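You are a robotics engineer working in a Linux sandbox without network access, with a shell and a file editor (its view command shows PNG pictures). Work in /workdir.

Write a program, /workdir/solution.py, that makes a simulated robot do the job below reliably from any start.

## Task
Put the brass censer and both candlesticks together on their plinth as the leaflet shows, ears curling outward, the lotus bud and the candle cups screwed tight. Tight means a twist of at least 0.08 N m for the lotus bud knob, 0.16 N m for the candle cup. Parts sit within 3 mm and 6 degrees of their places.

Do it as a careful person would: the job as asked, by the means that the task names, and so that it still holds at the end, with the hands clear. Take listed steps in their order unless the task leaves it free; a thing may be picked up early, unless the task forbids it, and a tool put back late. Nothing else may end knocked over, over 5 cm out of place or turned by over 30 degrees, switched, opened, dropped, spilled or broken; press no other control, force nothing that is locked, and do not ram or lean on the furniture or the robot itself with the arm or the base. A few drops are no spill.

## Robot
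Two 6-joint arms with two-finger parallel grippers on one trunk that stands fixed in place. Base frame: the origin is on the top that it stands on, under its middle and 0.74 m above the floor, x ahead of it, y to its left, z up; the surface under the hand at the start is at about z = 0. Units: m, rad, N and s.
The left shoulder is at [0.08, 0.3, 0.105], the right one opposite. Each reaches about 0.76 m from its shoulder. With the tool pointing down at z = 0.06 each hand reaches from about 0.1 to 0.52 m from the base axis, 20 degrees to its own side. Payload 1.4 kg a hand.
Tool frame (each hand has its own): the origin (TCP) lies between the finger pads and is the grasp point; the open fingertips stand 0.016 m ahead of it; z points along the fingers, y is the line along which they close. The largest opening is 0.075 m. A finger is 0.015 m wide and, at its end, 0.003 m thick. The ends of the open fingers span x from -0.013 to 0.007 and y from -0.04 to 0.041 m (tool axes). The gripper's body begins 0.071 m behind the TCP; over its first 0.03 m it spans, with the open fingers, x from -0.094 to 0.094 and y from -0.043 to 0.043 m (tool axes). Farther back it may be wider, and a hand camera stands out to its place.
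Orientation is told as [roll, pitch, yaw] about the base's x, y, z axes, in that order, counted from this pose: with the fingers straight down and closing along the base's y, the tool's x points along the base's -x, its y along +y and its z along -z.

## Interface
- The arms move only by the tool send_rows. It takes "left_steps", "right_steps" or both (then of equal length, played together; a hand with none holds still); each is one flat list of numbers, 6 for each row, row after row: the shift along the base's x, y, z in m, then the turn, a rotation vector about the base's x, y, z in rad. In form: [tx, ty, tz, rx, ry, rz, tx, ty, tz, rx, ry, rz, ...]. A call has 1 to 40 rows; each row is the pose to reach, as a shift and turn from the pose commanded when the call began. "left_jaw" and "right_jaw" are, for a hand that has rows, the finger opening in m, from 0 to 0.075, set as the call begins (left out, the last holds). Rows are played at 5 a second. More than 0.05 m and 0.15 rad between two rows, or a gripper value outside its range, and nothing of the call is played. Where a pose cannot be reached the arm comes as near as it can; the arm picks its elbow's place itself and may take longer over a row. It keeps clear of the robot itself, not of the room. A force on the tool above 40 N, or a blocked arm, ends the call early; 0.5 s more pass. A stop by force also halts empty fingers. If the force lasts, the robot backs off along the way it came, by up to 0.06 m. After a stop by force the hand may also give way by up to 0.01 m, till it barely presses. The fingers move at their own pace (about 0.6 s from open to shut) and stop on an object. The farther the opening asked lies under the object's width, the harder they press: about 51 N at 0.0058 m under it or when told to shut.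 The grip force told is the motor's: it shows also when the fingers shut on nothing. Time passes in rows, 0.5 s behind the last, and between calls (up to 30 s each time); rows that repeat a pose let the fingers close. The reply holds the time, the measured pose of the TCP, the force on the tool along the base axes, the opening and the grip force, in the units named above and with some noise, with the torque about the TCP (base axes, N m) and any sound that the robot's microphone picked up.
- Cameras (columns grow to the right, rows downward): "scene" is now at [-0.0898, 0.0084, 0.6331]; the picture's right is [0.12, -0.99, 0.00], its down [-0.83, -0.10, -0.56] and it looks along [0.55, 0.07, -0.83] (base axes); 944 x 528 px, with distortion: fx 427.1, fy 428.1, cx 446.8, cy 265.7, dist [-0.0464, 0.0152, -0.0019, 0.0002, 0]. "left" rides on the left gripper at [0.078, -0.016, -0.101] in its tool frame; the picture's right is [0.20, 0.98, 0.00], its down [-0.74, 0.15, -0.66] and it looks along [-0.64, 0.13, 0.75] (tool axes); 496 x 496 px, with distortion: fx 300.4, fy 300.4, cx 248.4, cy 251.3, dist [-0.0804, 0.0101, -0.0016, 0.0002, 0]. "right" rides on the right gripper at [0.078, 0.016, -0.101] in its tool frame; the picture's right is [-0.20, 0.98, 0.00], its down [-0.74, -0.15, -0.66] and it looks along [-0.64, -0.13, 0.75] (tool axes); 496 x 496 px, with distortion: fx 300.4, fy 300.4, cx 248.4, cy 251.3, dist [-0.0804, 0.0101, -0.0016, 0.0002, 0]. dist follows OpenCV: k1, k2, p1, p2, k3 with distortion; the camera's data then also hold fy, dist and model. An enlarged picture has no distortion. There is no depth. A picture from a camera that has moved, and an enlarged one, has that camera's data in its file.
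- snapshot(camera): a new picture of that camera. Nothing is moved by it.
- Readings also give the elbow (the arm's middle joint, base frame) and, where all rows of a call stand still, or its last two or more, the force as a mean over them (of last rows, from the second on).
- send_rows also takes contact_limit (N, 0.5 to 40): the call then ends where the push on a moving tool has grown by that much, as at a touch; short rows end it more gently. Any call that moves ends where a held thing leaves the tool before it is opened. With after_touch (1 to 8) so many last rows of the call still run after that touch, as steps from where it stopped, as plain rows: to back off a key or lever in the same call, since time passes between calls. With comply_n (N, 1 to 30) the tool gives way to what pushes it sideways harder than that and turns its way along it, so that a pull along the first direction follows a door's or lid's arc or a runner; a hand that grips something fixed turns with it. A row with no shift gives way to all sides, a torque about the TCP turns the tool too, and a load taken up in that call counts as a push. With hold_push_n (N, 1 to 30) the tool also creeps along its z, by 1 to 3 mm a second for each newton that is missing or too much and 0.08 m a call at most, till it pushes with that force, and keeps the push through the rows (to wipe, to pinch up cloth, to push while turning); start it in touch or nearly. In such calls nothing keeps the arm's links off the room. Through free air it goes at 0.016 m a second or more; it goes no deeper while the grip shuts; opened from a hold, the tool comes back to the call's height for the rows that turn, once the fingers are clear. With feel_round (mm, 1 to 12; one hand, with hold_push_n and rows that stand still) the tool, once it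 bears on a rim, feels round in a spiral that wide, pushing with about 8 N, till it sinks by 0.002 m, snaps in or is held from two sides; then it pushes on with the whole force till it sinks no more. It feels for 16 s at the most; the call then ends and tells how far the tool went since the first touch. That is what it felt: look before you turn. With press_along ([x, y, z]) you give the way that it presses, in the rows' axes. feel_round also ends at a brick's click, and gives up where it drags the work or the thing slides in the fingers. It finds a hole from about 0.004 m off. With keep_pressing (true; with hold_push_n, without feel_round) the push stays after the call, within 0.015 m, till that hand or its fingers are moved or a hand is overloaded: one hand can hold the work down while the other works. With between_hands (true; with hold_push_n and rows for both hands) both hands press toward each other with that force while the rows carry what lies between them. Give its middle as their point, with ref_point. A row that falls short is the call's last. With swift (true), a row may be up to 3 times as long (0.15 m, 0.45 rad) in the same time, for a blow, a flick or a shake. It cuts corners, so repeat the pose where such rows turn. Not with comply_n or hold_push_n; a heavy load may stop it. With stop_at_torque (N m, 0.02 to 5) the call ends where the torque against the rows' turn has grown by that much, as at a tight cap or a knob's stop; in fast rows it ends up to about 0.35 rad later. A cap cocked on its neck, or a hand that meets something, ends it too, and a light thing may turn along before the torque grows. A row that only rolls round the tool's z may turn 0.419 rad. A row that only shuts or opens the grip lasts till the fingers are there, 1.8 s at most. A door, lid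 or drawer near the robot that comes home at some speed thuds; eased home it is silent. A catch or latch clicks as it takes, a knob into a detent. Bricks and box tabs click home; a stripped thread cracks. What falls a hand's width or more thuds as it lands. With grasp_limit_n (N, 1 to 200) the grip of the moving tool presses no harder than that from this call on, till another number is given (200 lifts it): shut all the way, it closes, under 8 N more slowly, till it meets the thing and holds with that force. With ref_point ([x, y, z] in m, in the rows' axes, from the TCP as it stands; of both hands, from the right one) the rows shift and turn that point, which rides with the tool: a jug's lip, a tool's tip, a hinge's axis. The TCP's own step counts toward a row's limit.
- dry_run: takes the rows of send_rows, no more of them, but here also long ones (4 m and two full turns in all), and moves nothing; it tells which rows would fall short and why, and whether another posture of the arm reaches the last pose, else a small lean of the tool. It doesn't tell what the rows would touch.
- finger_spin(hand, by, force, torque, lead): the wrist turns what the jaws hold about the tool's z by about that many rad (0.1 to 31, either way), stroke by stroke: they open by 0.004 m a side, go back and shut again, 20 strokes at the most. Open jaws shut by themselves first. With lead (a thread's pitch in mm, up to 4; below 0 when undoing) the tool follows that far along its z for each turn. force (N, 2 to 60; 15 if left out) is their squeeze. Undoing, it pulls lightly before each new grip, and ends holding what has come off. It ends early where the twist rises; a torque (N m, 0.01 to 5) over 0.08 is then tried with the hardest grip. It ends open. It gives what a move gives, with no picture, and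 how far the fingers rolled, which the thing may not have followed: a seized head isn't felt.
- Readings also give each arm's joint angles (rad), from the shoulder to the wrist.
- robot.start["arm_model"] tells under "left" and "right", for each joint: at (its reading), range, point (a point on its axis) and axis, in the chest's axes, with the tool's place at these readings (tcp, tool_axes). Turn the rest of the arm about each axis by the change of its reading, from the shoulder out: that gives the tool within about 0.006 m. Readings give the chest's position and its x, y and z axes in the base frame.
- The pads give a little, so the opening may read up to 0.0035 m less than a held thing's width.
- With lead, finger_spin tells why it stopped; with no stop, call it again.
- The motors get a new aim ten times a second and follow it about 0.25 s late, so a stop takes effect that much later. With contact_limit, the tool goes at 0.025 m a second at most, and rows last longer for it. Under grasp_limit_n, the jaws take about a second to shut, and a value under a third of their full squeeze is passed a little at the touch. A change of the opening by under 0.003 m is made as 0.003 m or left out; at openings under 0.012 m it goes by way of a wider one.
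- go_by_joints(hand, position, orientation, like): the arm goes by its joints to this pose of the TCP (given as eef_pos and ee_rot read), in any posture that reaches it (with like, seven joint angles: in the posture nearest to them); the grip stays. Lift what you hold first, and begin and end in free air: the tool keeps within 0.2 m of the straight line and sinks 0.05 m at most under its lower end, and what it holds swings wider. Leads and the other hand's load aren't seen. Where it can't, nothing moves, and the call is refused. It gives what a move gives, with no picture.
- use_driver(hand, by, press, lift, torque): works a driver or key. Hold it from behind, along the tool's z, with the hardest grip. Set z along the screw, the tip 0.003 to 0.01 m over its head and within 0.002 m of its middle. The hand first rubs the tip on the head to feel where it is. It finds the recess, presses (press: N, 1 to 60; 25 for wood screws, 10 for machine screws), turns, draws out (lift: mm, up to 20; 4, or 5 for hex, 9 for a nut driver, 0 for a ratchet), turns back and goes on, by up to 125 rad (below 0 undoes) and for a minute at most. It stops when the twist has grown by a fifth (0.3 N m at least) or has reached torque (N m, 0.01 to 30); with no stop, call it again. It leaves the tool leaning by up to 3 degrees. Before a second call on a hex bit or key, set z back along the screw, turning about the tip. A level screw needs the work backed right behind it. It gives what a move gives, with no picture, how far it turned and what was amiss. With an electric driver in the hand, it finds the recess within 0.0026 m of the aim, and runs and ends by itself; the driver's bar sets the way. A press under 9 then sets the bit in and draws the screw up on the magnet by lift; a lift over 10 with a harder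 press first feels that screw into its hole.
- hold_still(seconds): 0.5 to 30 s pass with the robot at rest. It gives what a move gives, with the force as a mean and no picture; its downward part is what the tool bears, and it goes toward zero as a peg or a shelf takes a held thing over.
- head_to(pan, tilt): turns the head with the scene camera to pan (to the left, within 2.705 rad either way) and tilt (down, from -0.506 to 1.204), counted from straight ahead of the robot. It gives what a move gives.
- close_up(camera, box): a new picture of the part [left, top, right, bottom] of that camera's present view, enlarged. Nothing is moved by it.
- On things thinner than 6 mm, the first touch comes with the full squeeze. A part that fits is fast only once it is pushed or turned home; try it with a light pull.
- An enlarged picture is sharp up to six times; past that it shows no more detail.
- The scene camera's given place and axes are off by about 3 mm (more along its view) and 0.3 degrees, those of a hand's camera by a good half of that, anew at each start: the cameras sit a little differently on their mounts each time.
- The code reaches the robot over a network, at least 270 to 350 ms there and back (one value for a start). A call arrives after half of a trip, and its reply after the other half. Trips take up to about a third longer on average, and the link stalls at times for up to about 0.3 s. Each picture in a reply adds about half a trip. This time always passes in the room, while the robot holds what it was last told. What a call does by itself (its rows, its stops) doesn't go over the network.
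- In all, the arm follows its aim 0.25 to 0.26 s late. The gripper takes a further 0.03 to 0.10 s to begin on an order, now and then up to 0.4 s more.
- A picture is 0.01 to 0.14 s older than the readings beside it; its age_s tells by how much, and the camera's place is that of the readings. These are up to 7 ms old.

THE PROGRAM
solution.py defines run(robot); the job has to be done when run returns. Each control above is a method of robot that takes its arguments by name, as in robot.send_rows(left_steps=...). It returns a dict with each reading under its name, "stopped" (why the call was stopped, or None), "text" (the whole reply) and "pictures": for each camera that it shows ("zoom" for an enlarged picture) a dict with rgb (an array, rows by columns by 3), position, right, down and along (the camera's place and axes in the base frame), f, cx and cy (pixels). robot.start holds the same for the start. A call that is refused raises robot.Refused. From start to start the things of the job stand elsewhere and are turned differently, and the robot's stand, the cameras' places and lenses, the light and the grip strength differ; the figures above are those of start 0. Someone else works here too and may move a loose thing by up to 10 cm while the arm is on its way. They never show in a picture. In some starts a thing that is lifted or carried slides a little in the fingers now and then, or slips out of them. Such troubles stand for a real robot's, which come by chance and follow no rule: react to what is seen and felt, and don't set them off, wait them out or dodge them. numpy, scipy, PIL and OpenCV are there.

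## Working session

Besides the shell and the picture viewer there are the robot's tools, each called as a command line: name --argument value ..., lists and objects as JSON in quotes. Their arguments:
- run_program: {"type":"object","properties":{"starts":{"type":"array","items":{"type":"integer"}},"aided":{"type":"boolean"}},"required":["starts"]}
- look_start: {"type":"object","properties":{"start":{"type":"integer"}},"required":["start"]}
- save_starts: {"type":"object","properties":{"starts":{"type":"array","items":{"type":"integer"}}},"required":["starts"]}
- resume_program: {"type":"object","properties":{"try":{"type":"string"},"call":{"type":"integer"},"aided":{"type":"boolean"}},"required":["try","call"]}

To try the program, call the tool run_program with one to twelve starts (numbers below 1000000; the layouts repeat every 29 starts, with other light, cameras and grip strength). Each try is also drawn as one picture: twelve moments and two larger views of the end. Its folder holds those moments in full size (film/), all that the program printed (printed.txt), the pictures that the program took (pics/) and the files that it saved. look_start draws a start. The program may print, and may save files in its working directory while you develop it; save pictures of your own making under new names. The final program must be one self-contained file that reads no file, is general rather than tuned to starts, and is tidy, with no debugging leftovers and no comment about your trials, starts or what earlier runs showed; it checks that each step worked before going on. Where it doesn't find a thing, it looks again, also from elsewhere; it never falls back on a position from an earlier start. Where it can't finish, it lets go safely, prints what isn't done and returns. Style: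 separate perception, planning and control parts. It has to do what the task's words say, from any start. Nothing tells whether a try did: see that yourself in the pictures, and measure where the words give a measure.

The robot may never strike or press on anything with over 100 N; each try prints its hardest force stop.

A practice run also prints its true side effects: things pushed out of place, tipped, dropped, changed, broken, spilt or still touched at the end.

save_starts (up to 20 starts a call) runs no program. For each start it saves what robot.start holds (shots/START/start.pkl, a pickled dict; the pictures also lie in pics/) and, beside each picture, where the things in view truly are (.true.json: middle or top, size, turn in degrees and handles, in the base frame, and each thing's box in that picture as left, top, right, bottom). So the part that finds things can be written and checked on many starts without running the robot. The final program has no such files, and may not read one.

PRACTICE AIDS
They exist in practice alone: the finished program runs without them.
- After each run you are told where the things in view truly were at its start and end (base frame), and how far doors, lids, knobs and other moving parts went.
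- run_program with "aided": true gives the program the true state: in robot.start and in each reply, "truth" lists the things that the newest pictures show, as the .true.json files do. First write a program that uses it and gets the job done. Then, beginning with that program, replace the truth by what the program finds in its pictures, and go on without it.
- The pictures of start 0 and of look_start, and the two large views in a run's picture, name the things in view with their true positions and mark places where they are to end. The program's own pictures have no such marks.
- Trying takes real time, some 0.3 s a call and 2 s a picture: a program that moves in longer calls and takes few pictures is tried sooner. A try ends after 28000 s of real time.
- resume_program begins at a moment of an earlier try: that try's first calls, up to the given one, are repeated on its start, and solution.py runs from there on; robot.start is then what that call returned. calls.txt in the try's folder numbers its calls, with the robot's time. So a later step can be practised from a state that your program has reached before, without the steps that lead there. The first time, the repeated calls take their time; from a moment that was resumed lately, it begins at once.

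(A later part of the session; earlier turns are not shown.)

View /tmp/a.png

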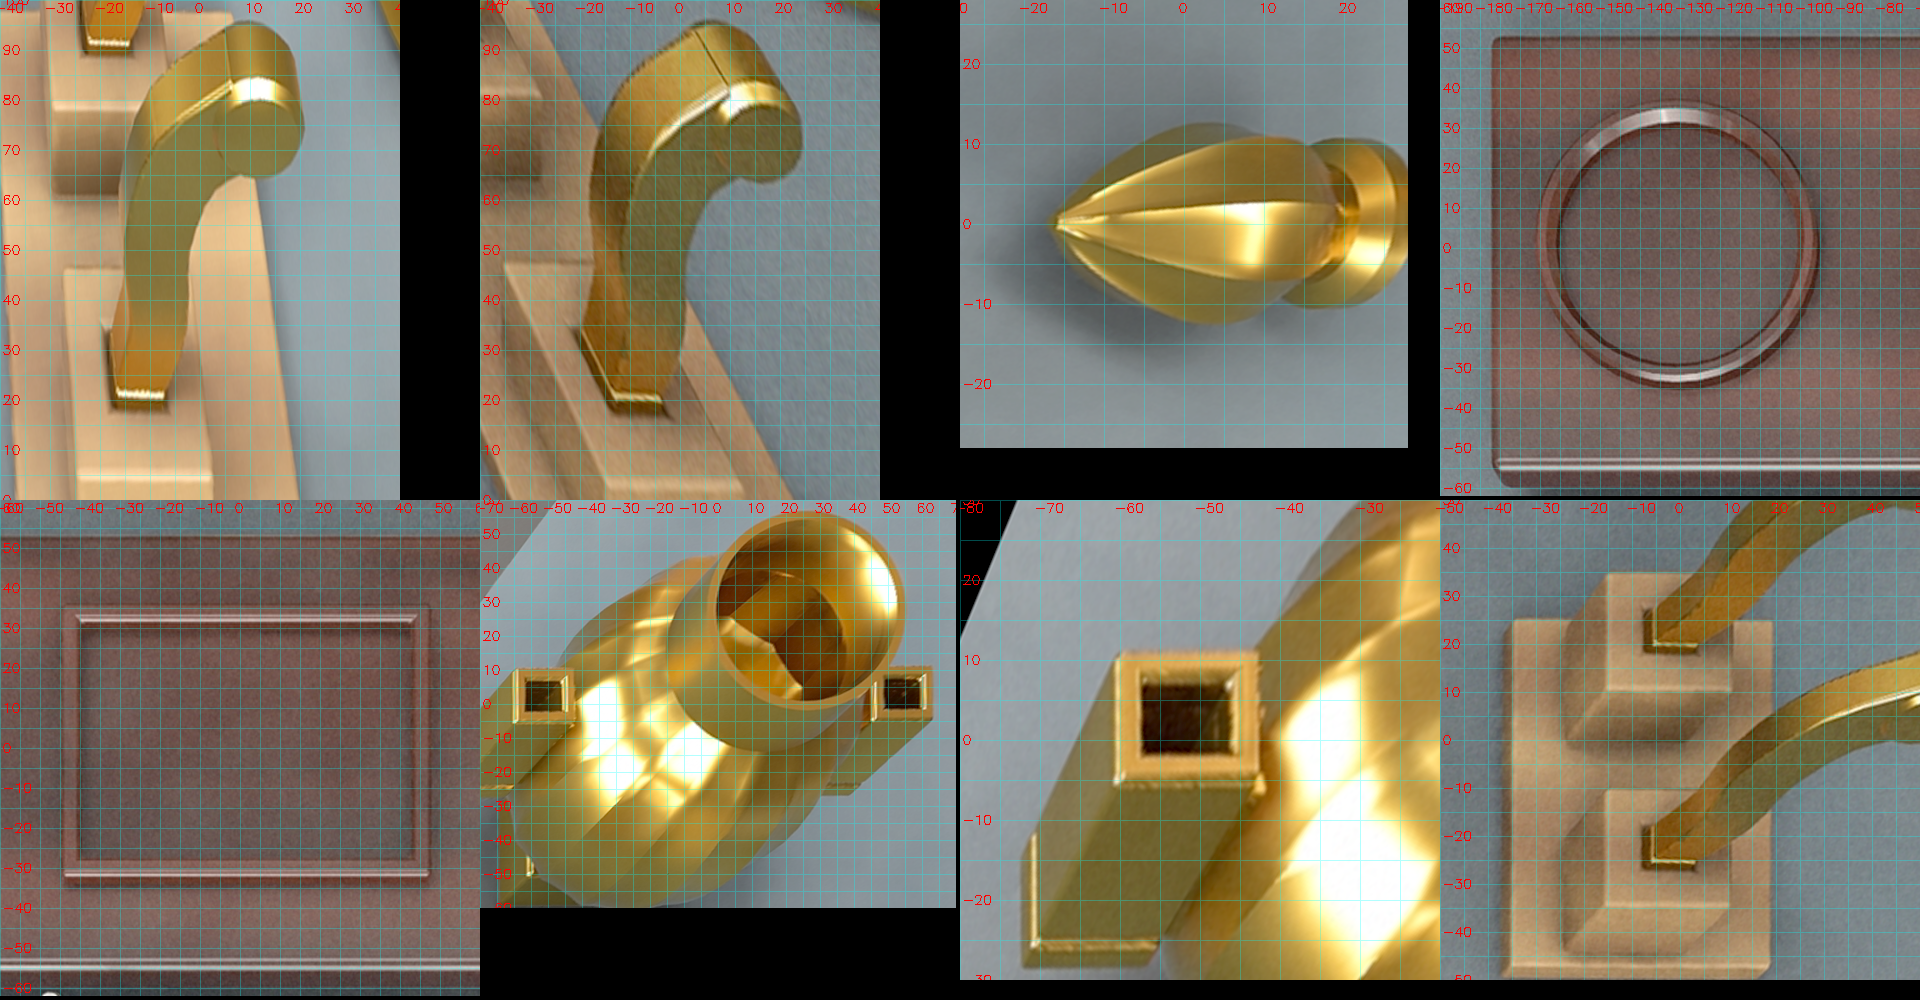

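```bash
cd /workdir && ls -la src dev && wc -l src/* dev/* && cat src/00_head.py src/10_arm.py
```

```text
dev:
total 72
drwxr-xr-x 2 agent agent 4096 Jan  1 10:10 .
drwxr-xr-x 9 agent agent 4096 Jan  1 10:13 ..
-rw-r--r-- 1 agent agent  947 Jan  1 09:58 an.py
-rw-r--r-- 1 agent agent 3078 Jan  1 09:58 an2.py
-rw-r--r-- 1 agent agent 4336 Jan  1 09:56 ba.py
-rw-r--r-- 1 agent agent 1896 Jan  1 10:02 cal_test.py
-rw-r--r-- 1 agent agent 2335 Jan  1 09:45 kin.py
-rw-r--r-- 1 agent agent 3828 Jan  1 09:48 lib.py
-rwxr-xr-x 1 agent agent  114 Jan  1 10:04 mk.sh
-rw-r--r-- 1 agent agent 1296 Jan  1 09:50 off.py
-rw-r--r-- 1 agent agent 3132 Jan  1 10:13 ofl.py
-rw-r--r-- 1 agent agent 1277 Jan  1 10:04 rec.py
-rw-r--r-- 1 agent agent 1333 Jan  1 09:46 t1.py
-rw-r--r-- 1 agent agent  740 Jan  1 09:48 t2.py
-rw-r--r-- 1 agent agent 1168 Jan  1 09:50 t3.py
-rw-r--r-- 1 agent agent 2581 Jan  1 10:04 t4.py
-rw-r--r-- 1 agent agent 1384 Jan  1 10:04 tour.py

src:
total 64
drwxr-xr-x 2 agent agent  4096 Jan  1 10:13 .
drwxr-xr-x 9 agent agent  4096 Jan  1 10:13 ..
-rw-r--r-- 1 agent agent  3277 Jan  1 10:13 00_head.py
-rw-r--r-- 1 agent agent  6639 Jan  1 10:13 10_arm.py
-rw-r--r-- 1 agent agent  2861 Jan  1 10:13 20_shapes.py
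-rw-r--r-- 1 agent agent 12352 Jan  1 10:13 30_view.py
-rw-r--r-- 1 agent agent 13227 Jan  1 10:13 35_fit.py
-rw-r--r-- 1 agent agent  6635 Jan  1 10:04 60_drive.py
  119 src/00_head.py
  136 src/10_arm.py
   63 src/20_shapes.py
  238 src/30_view.py
  247 src/35_fit.py
  129 src/60_drive.py
   14 dev/an.py
   53 dev/an2.py
   68 dev/ba.py
   29 dev/cal_test.py
   48 dev/kin.py
   63 dev/lib.py
    2 dev/mk.sh
   25 dev/off.py
   55 dev/ofl.py
   21 dev/rec.py
   25 dev/t1.py
   17 dev/t2.py
   22 dev/t3.py
   33 dev/t4.py
   21 dev/tour.py
 1428 total
"""Assembles the brass altar set (censer and two candlesticks) on its plinth.

The file has five parts: geometry, models of the arms and the parts, perception,
planning, and control with the job itself. Lengths are in m, angles in rad, and
poses are 4x4 matrices in the base frame unless a name says otherwise.
"""
import functools
import itertools

import cv2
import numpy as np
import scipy.sparse as sparse
from scipy.linalg import block_diag
from scipy.spatial import ConvexHull
from scipy.spatial.transform import Rotation

cv2.setNumThreads(1)

MM = 1e-3
DEG = np.pi / 180
SIDES = ("left", "right")
UP = np.array([0.0, 0.0, 1.0])


class Trouble(Exception):
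    """A step did not work; the message says what was seen or felt."""


# =============================================================================
# Geometry
# =============================================================================

def shift(x=0.0, y=0.0, z=0.0):
    pose = np.eye(4)
    pose[:3, 3] = x, y, z
    return pose


def turn(axis, angle):
    """Poses turned about coordinate axis 0, 1 or 2; angle may be an array."""
    angle = np.asarray(angle, float)
    pose = np.zeros(angle.shape + (4, 4))
    i, j = (axis + 1) % 3, (axis + 2) % 3
    pose[..., axis, axis] = pose[..., 3, 3] = 1
    pose[..., i, i] = pose[..., j, j] = np.cos(angle)
    pose[..., j, i] = np.sin(angle)
    pose[..., i, j] = -np.sin(angle)
    return pose


def make_pose(rotation, position):
    pose = np.eye(4)
    pose[:3, :3], pose[:3, 3] = rotation, position
    return pose


def inverse(pose):
    out = np.zeros_like(pose)
    out[..., :3, :3] = np.swapaxes(pose[..., :3, :3], -1, -2)
    out[..., :3, 3] = -np.einsum("...ij,...j->...i", out[..., :3, :3], pose[..., :3, 3])
    out[..., 3, 3] = 1
    return out


def apply(pose, points):
    """Points (n x 3) or one point, carried by one pose or by each of many."""
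    points = np.asarray(points, float)
    if points.ndim == 1:
        return pose[..., :3, :3] @ points + pose[..., :3, 3]
    return points @ np.swapaxes(pose[..., :3, :3], -1, -2) + pose[..., None, :3, 3]


def rotation_of(vector):
    return cv2.Rodrigues(np.asarray(vector, float))[0]


def nudge(pose, step):
    """The pose shifted by step[:3] and turned about its own origin by step[3:]."""
    return make_pose(rotation_of(step[3:]) @ pose[:3, :3], pose[:3, 3] + step[:3])


def difference(pose, origin):
    """The step that nudges origin onto pose."""
    spin = Rotation.from_matrix(pose[:3, :3] @ origin[:3, :3].T).as_rotvec()
    return np.r_[pose[:3, 3] - origin[:3, 3], spin]


def norm(vectors):
    return np.linalg.norm(vectors, axis=-1)


def unit(vectors):
    return vectors / np.maximum(norm(vectors), 1e-12)[..., None]


def wrap(angle):
    return (angle + np.pi) % (2 * np.pi) - np.pi


def yaw_of(pose):
    return np.arctan2(pose[1, 0], pose[0, 0])


def lean_of(pose):
    return np.arccos(np.clip(pose[2, 2], -1, 1))


def standing(x, y, z=0.0, yaw=0.0):
    return shift(x, y, z) @ turn(2, yaw)


FINGERS_DOWN = np.diag([-1.0, 1.0, -1.0, 1.0])


def tool_pose(position, heading, tilt):
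    """A tool whose fingers close level and lean from straight down toward heading."""
    return shift(*position) @ turn(2, heading) @ turn(1, -tilt) @ FINGERS_DOWN


# =============================================================================
# Models: the arms
# =============================================================================

JOINT_RANGE = np.array([[-2.583, 3.019], [-1.536, 2.059], [0.035, 3.054],
                        [-1.536, 1.536], [0.035, 3.107], [-2.059, 2.059]])
UPPER_ARM, FOREARM, FOREARM_RISE, WRIST, HAND, HAND_OFFSET = 0.264, 0.245, 0.06, 0.0739, 0.1663, 0.044
SHOULDER_HEIGHT, SHOULDER_OFFSET = 0.1051, 0.02
JOINT_AXES = (2, 1, 1, 1, 0, 2)
LINK_MASSES = ((1, 1.47, (0, 0, 0.13)), (2, 0.98, (-0.04, 0, 0.12)), (3, 0.47, (0, 0, 0.04)),
               (4, 0.40, (0, 0, 0.02)), (5, 0.70, (0.01, 0, 0.08)))


class Arm:
    """Kinematics of one arm: as its motors tell it, and with its calibrated errors.

    The errors are a small shift and turn before each joint and at the tool,
    then each joint's give under load, then each joint's backlash.
    """

    ERROR_MEAN = np.r_[np.zeros(4), -0.9, np.zeros(37), [0, 0.04, 0.07, 0.21, 0.35, 0.3],
                       [0.14, 0.1, 0.1, 0.15, 0.12, 0.1]] * DEG

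    def __init__(self, side):
        self.side = side
        self.sign = 1 if side == "left" else -1
        self.base = np.array([0.06, 0.3 * self.sign, SHOULDER_HEIGHT])
        self.links = [shift(*self.base), shift(SHOULDER_OFFSET), shift(z=UPPER_ARM),
                      shift(-FOREARM_RISE, 0, FOREARM), shift(z=WRIST), shift(), shift(HAND_OFFSET, 0, HAND)]
        self.senses = np.array([-self.sign, 1, 1, 1, -self.sign, -self.sign])
        self.zeros = np.array([0, 0, 0, 0, np.pi / 2, 0])
        self.set_errors(self.ERROR_MEAN)

    @staticmethod
    def error_spread():
        links = np.tile(np.r_[[0.7 * MM] * 3, [0.25 * DEG] * 3], (7, 1))
        links[0] = [6 * MM] * 3 + [0.7 * DEG] * 3
        links[6] = [2 * MM] * 3 + [0.7 * DEG] * 3
        for joint, axis in enumerate(JOINT_AXES):
            links[joint, 3 + axis] = 1.5 * DEG
        return np.r_[links.ravel(), np.array([1e-3, 0.02, 0.04, 0.1, 0.15, 0.1]) * DEG, [0.04 * DEG] * 6]

    def set_errors(self, errors):
        self.errors = np.array(errors)
        self.true_links = [link @ nudge(np.eye(4), step)
                           for link, step in zip(self.links, self.errors[:42].reshape(7, 6))]

    def frames(self, q, links=None):
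        """Each joint's frame after its turn, then the tool's; q may be n x 6."""
        links = links or self.links
        angles = (np.asarray(q) - self.zeros) * self.senses
        frames, pose = [], np.eye(4)
        for joint, axis in enumerate(JOINT_AXES):
            pose = pose @ links[joint] @ turn(axis, angles[..., joint])
            frames.append(pose)
        return frames + [pose @ links[6]]

    def forward(self, q):
        return self.frames(q)[6]

    def backward(self, pose):
        """Joint angles for one pose or many; NaN where the arm is too short."""
        wrist = apply(pose, [-HAND_OFFSET, 0, -HAND]) - self.base
        heading = np.arctan2(wrist[..., 1], wrist[..., 0])
        local = turn(2, -heading) @ pose
        pitch = np.arctan2(local[..., 0, 2], local[..., 2, 2]) % (2 * np.pi)
        sway = np.arcsin(np.clip(-local[..., 1, 2], -1, 1))
        rest = turn(0, -sway) @ turn(1, -pitch) @ local
        out = norm(wrist[..., :2]) - SHOULDER_OFFSET - WRIST * np.sin(pitch)
        up = wrist[..., 2] - WRIST * np.cos(pitch)
        forearm = np.hypot(FOREARM, FOREARM_RISE)
        cosine = (out ** 2 + up ** 2 - UPPER_ARM ** 2 - forearm ** 2) / (2 * UPPER_ARM * forearm)
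        bend = np.where(abs(cosine) < 0.985, np.arccos(np.clip(cosine, -1, 1)), np.nan)
        shoulder = np.arctan2(out, up) - np.arctan2(forearm * np.sin(bend), UPPER_ARM + forearm * cosine)
        elbow = bend + np.arctan2(FOREARM_RISE, FOREARM)
        roll = np.arctan2(rest[..., 1, 0], rest[..., 0, 0])
        return np.stack([heading, shoulder, elbow, pitch - shoulder - elbow, sway, roll], -1) * self.senses + self.zeros

    @staticmethod
    def margin(q):
        """How far joint angles are from the nearest joint's end; negative if out of reach."""
        return np.nan_to_num(np.minimum(q - JOINT_RANGE[:, 0], JOINT_RANGE[:, 1] - q), nan=-1).min(-1)

    def joint_lines(self, frames):
        axes = np.array([f[:3, a] * s for f, a, s in zip(frames, JOINT_AXES, self.senses)])
        return axes, np.array([f[:3, 3] for f in frames[:6]])

    def jacobian(self, q, point=None):
        """Step of the tool (or of a point on it) for each joint's turn, 6 x 6."""
        frames = self.frames(q)
        axes, origins = self.joint_lines(frames)
        point = frames[6][:3, 3] if point is None else point
        return np.r_[np.cross(axes, point - origins).T, axes.T]

    def load_terms(self, q, lag, payload):
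        """Gravity's torque on each joint, and the side of its backlash that it rests on."""
        frames = self.frames(q)
        axes, origins = self.joint_lines(frames)
        torque = np.zeros(6)
        for link, mass, middle in LINK_MASSES + ((6, payload, (0, 0, 0)),):
            moments = np.cross(apply(frames[link], middle) - origins, -9.81 * mass * UP)
            torque[:link + 1] += (moments * axes).sum(1)[:link + 1]
        rest = np.tanh(torque / 0.06)
        rest[0] = lag
        return torque, rest

    def true_frames(self, q, lag=0.0, payload=0.0):
        """Frames with the errors. lag (-1 to 1) is where the first joint lies in its backlash."""
        torque, rest = self.load_terms(q, lag, payload)
        return self.frames(q + self.errors[42:48] * torque + self.errors[48:] * rest, self.true_links)

    def true_pose(self, q, lag=0.0, payload=0.0):
        return self.true_frames(q, lag, payload)[6]

    def solve(self, pose, lag=0.0, payload=0.0):
        """Motor angles that truly bring the tool to pose; NaN if none do."""
        q = goal = self.backward(pose)
        for _ in range(4):
            if np.isnan(q).any():
                break
            q = q + goal - self.backward(self.true_pose(q, lag, payload))
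        return q

    def error_jacobian(self, q, lag, point):
        """Step of a point on the tool for each of the error terms."""
        frames = self.true_frames(q, lag)
        columns = []
        for parent, link in zip([np.eye(4)] + frames[:6], self.true_links):
            frame = parent @ link
            axes = parent[:3, :3].T
            columns += [np.c_[axes, np.zeros((3, 3))], np.c_[np.cross(axes, point - frame[:3, 3]), axes]]
        by_joint = self.jacobian(q, point).T
        columns += [by_joint * term[:, None] for term in self.load_terms(q, lag, 0.0)]
        return np.vstack(columns).T
```

```bash
cd /workdir && cat src/20_shapes.py src/30_view.py
```

```text
# =============================================================================
# Models: the parts and the gripper
# =============================================================================

class Piece:
    """A convex piece of a shape.

    look names its material. give tells how far (as a share of its radius) its
    outline may lie inside the model, as on flutes; None keeps it out of fits.
    """

    def __init__(self, corners, look="brass", give=0.0, round_=False):
        self.corners, self.look, self.give, self.round = np.asarray(corners, float), look, give, round_

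    def planes(self):
        return np.unique(ConvexHull(self.corners).equations.round(7), axis=0)


def lathe(profile, look="brass", give=0.0, sides=40):
    """Pieces of a body of revolution from its (radius, height) corners in mm."""
    angles = np.arange(sides) * 2 * np.pi / sides
    rings = [np.c_[r * np.cos(angles), r * np.sin(angles), np.full(sides, z)] * MM for r, z in profile]
    return [Piece(np.r_[a, b], look, give, True) for a, b in zip(rings, rings[1:]) if a[0, 2] != b[0, 2]]


def block(xs, ys, zs, look="brass", give=0.0):
    """A box from its spans in mm; a single number is a span centred on zero."""
    spans = [(-s / 2, s / 2) if np.isscalar(s) else s for s in (xs, ys, zs)]
    return [Piece(np.array(list(itertools.product(*spans))) * MM, look, give)]


def plate(outline, thickness):
    """A convex outline of (x, z) corners in mm, made thick along y."""
    return [Piece(np.array([(x, y, z) for x, z in outline for y in (-thickness / 2, thickness / 2)]) * MM)]


class Shape:
    """A rigid thing. Its origin is the middle of its underside and z is its axis.

    period is the turn about z after which it looks the same; 0 if it is round.
    """

    def __init__(self, name, pieces, period=0.0, mass=0.0):
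        self.name, self.pieces, self.period, self.mass = name, pieces, period, mass
        self.corners = np.concatenate([piece.corners for piece in pieces])
        self.low, self.high = self.corners.min(0), self.corners.max(0)
        self.middle = (self.low + self.high) / 2
        self.radius = norm(self.corners - self.middle).max()
        self.box = np.array(list(itertools.product(*zip(self.low, self.high))))


def ear_pieces(spine, boss):
    """The ear's bar along a spine of (x, z, half width) in mm, with its round boss."""
    spine = np.array(spine, float)
    along = unit(np.gradient(spine[:, :2], axis=0))
    across = np.c_[along[:, 1], -along[:, 0]] * spine[:, 2:]
    pairs = np.stack([spine[:, :2] - across, spine[:, :2] + across], 1)
    angles = np.arange(24) * np.pi / 12
    disc = np.c_[boss[0] + boss[2] * np.cos(angles), boss[1] + boss[2] * np.sin(angles)]
    return sum((plate(np.r_[a, b], boss[3]) for a, b in zip(pairs, pairs[1:])), []) + plate(disc, boss[4])


# =============================================================================
# Perception: pictures and calibration
# =============================================================================

def told_pose(picture):
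    """The camera's pose as the robot tells it: x right, y down, z along the view."""
    axes = np.c_[picture["right"], picture["down"], picture["along"]]
    return make_pose(Rotation.from_matrix(axes).as_matrix(), picture["position"])


class View:
    """A picture with its lens and the best known pose of its camera."""

    def __init__(self, picture, camera, pose=None, q=None, lag=0.0):
        self.rgb = picture.get("rgb")
        self.camera, self.q, self.lag = camera, q, lag
        self.told = told_pose(picture)
        self.pose = self.told if pose is None else pose
        self.focal = np.array([picture["f"], picture.get("fy", picture["f"])], float)
        self.centre = np.array([picture["cx"], picture["cy"]], float)
        self.distortion = np.array(picture.get("dist", np.zeros(5)), float)
        self.size = np.array(self.rgb.shape[1::-1])
        self.slopes = {}

    def smooth(self):
        return cv2.GaussianBlur(self.rgb.astype(np.float32), (0, 0), 0.7)

    def pixels(self, points, pose=None):
        """Pixels of points in the base frame; far outside for points behind the camera."""
        local = apply(inverse(self.pose if pose is None else pose), points)
        flat = np.clip(local[..., :2] / np.maximum(local[..., 2:], 1e-3), -3, 3)
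        if self.distortion.any():
            k1, k2, p1, p2, k3 = self.distortion
            x, y = flat[..., 0], flat[..., 1]
            r = np.minimum(x * x + y * y, 2.0)
            flat = flat * (1 + r * (k1 + r * (k2 + r * k3)))[..., None] + np.stack(
                [2 * p1 * x * y + p2 * (r + 2 * x * x), p1 * (r + 2 * y * y) + 2 * p2 * x * y], -1)
        return np.where(local[..., 2:] > 1e-3, flat * self.focal + self.centre, -1e4)

    def inside(self, pixels, border=0):
        return ((pixels >= border) & (pixels <= self.size - 1 - border)).all(-1)

    def flatten(self, pixels):
        """Pixels as undistorted points on the plane z = 1 of the camera."""
        flat = (np.asarray(pixels, float).reshape(-1, 1, 2) - self.centre) / self.focal
        return cv2.undistortPointsIter(flat, np.eye(3), self.distortion, None, None, (3, 30, 1e-9))[:, 0]

    def rays(self, pixels):
        flat = self.flatten(pixels)
        return unit(np.c_[flat, np.ones(len(flat))]) @ self.pose[:3, :3].T

    def on_level(self, pixels, height=0.0):
        """Where the rays through pixels meet the level plane at height."""
        rays, eye = self.rays(pixels), self.pose[:3, 3]
        return eye + rays * ((height - eye[2]) / np.minimum(rays[:, 2], -1e-3))[:, None]


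def find_features(view, mask):
    grey = cv2.cvtColor(view.rgb, cv2.COLOR_RGB2GRAY)
    finder = cv2.SIFT_create(1200, contrastThreshold=0.012, enable_precise_upscale=True)
    points, codes = finder.detectAndCompute(grey, mask)
    if len(points) < 2:
        return np.zeros((0, 2)), np.zeros((0, 128), np.float32)
    return view.flatten([p.pt for p in points]), np.sqrt(codes / codes.sum(1, keepdims=True))


def match_features(first, second):
    """Index pairs of features that look alike and fit one two-view geometry."""
    if min(len(first[0]), len(second[0])) < 12:
        return []
    likeness = first[1] @ second[1].T
    index, best = np.arange(len(likeness)), likeness.argmax(1)
    top = likeness[index, best]
    mutual = top >= likeness.max(0)[best]
    likeness[index, best] = 0
    good = index[mutual & (1 - top < 0.55 * (1 - likeness.max(1)))]
    if len(good) < 12:
        return []
    _, kept = cv2.findEssentialMat(first[0][good], second[0][best[good]], np.eye(3), cv2.RANSAC, 0.99, 0.003, 200)
    if kept is None or kept.sum() < 12:
        return []
    good = good[kept[:, 0] > 0]
    return list(zip(good, best[good]))


def track_features(views, masks):
    """Features seen in three or more views: first guesses of their places, and their sightings."""
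    features = [find_features(view, mask) for view, mask in zip(views, masks)]
    parent = {}

    def root(node):
        while parent.setdefault(node, node) != node:
            parent[node] = node = parent[parent[node]]
        return node

    for i, j in itertools.combinations(range(len(views)), 2):
        if views[i].pose[:3, 2] @ views[j].pose[:3, 2] > 0.4:
            for a, b in match_features(features[i], features[j]):
                first, second = root((i, a)), root((j, b))
                parent[first] = second
    tracks = {}
    for node in list(parent):
        tracks.setdefault(root(node), []).append(node)
    places, sightings = [], []
    for track in tracks.values():
        if len(track) < 3 or len({i for i, _ in track}) < len(track):
            continue
        eyes = np.array([views[i].pose[:3, 3] for i, _ in track])
        rays = unit(np.array([views[i].pose[:3, :3] @ np.r_[features[i][0][k], 1] for i, k in track]))
        across = np.eye(3) - rays[:, :, None] * rays[:, None, :]
        place = np.linalg.solve(across.sum(0) + 1e-3 * np.eye(3),
                                np.einsum("nij,nj->i", across, eyes) + 1e-3 * (eyes[0] + rays[0]))
        if ((place - eyes) * rays).sum(1).min() < 0.15:
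            place = eyes[0] + 3 * rays[0]
        sightings += [(i, len(places), *features[i][0][k]) for i, k in track]
        places.append(place)
    return np.array(places), np.array(sightings)


class Rig:
    """Turns told camera poses into true ones, once calibrated from overlapping pictures."""

    JOINT_SCATTER = np.array([0.06, 0.015, 0.015, 0.03, 0.04, 0.04]) * DEG
    HEAD_SPREAD = np.r_[3 * MM, 3 * MM, 6 * MM, [0.3 * DEG] * 3]

    def __init__(self, start):
        self.arms = {side: Arm(side) for side in SIDES}
        self.told_mounts = {}
        for side in SIDES:
            model = start["arm_model"][side]
            axes = Rotation.from_matrix(np.array(model["tool_axes"]).T).as_matrix()
            tool = make_pose(axes, start[side + "_eef_pos"])
            self.told_mounts[side] = inverse(tool) @ told_pose(start["pictures"][side])
        self.mounts = dict(self.told_mounts)
        self.head_error = np.zeros(6)
        self.levelling = np.eye(4)
        self.landmarks = np.zeros((0, 3))

    def view(self, picture, camera, lag=0.0, payload=0.0):
        view = View(picture, camera, lag=lag)
        if camera != "scene":
            view.q = self.arms[camera].backward(view.told @ inverse(self.told_mounts[camera]))
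        view.pose = self.camera_pose(view, payload)
        return view

    def camera_pose(self, view, payload=0.0):
        if view.camera == "scene":
            return self.levelling @ view.told @ nudge(np.eye(4), self.head_error)
        return self.arms[view.camera].true_pose(view.q, view.lag, payload) @ self.mounts[view.camera]

    def scatter(self, view):
        """Covariance of a camera's true pose about the calibrated one."""
        floor = np.diag(np.r_[[0.15 * MM] * 3, [0.02 * DEG] * 3] ** 2)
        if view.camera == "scene":
            return floor
        steps = self.arms[view.camera].jacobian(view.q, view.pose[:3, 3]) * self.JOINT_SCATTER
        return floor + steps @ steps.T

    def move_frame(self, change):
        """Carries the whole calibration into a corrected base frame."""
        self.levelling = change @ self.levelling
        self.landmarks = apply(change, self.landmarks)
        for arm in self.arms.values():
            errors = arm.errors.copy()
            errors[:6] = difference(change @ arm.true_links[0], arm.links[0])
            arm.set_errors(errors)

    def model_terms(self, views, poses):
        """Normal equations that tie the cameras' poses to the arms' and head's errors."""
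        count, per_arm = 6 * len(views), len(Arm.ERROR_MEAN)
        slots = {"left": slice(count, count + per_arm), "right": slice(count + per_arm, count + 2 * per_arm),
                 "scene": slice(count + 2 * per_arm, None)}
        leeway = np.r_[Arm.error_spread(), Arm.error_spread(), self.HEAD_SPREAD]
        away = np.r_[np.concatenate([self.arms[s].errors - Arm.ERROR_MEAN for s in SIDES]), self.head_error]
        normal = np.diag(np.r_[np.zeros(count), leeway ** -2.0])
        slope = np.r_[np.zeros(count), away / leeway ** 2]
        for i, (view, pose) in enumerate(zip(views, poses)):
            view.pose = self.camera_pose(view)
            rows = np.zeros((6, len(slope)))
            rows[:, 6 * i:6 * i + 6] = np.eye(6)
            if view.camera == "scene":
                rows[:, slots["scene"]] = -np.kron(np.eye(2), view.told[:3, :3])
            else:
                arm = self.arms[view.camera]
                rows[:, slots[view.camera]] = -arm.error_jacobian(view.q, view.lag, view.pose[:3, 3])
            used = np.flatnonzero(rows.any(0))
            weighted = rows[:, used].T @ np.linalg.inv(self.scatter(view))
            normal[np.ix_(used, used)] += weighted @ rows[:, used]
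            slope[used] += weighted @ difference(pose, view.pose)
        return normal, slope, slots

    def calibrate(self, views, masks):
        """Bundle adjustment. Returns how many sightings fit in each view."""
        places, sightings = track_features(views, masks)
        if len(places) < 50:
            return np.zeros(len(views), int)
        seen_by, seen, flat = sightings[:, 0].astype(int), sightings[:, 1].astype(int), sightings[:, 2:]
        focal = np.array([view.focal[0] for view in views])[seen_by]
        poses, count = np.array([view.pose for view in views]), 6 * len(views)
        rows = np.arange(2 * len(seen))
        for step in range(24):
            reach = places[seen] - poses[seen_by, :3, 3]
            local = np.einsum("nij,ni->nj", poses[seen_by, :3, :3], reach)
            depth = np.maximum(local[:, 2:], 0.03)
            residual = (local[:, :2] / depth - flat) * focal[:, None]
            miss, tolerance = norm(residual), max(0.5, 30 * 0.7 ** step)
            weight = (local[:, 2] > 0.03) / np.sqrt(1 + (miss / tolerance) ** 2) / max(0.5, tolerance / 3)
            lens = np.concatenate([np.tile(np.eye(2), (len(seen), 1, 1)), -(local[:, :2] / depth)[..., None]], 2)
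            by_place = np.einsum("nak,njk->naj", lens * (focal * weight / depth[:, 0])[:, None, None],
                                 poses[seen_by, :3, :3])
            by_camera = np.concatenate([-by_place, np.cross(by_place, reach[:, None])], 2)
            cameras, points = (
                sparse.csr_matrix((block.ravel(), (rows.repeat(width), (width * index.repeat(2)[:, None]
                                                                       + np.arange(width)).ravel())),
                                  shape=(len(rows), width * total))
                for block, index, width, total in ((by_camera, seen_by, 6, len(views)),
                                                   (by_place, seen, 3, len(places))))
            residual = (residual * weight[:, None]).ravel()
            blocks = np.eye(3) * (30 / np.maximum(norm(places), 0.5) ** 2)[:, None, None]
            np.add.at(blocks, seen, np.einsum("nai,naj->nij", by_place, by_place))
            solved = sparse.bsr_matrix((np.linalg.inv(blocks), np.arange(len(places)), np.arange(len(places) + 1)))
            coupling, pull = cameras.T @ points, points.T @ residual
            normal, slope, slots = self.model_terms(views, poses)
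            normal[:count, :count] += (cameras.T @ cameras - coupling @ solved @ coupling.T).toarray()
            slope[:count] += cameras.T @ residual - coupling @ (solved @ pull)
            change = -np.linalg.solve(normal, slope)
            places -= (solved @ (pull + coupling.T @ change[:count])).reshape(-1, 3)
            poses = np.array([nudge(pose, c) for pose, c in zip(poses, change[:count].reshape(-1, 6))])
            self.head_error = self.head_error + change[slots["scene"]]
            for side, arm in self.arms.items():
                arm.set_errors(arm.errors + change[slots[side]])
        for view, pose in zip(views, poses):
            view.pose = pose
        self.landmarks = places[np.bincount(seen[miss < 1], minlength=len(places)) >= 4]
        return np.bincount(seen_by[miss < 1], minlength=len(views))
```

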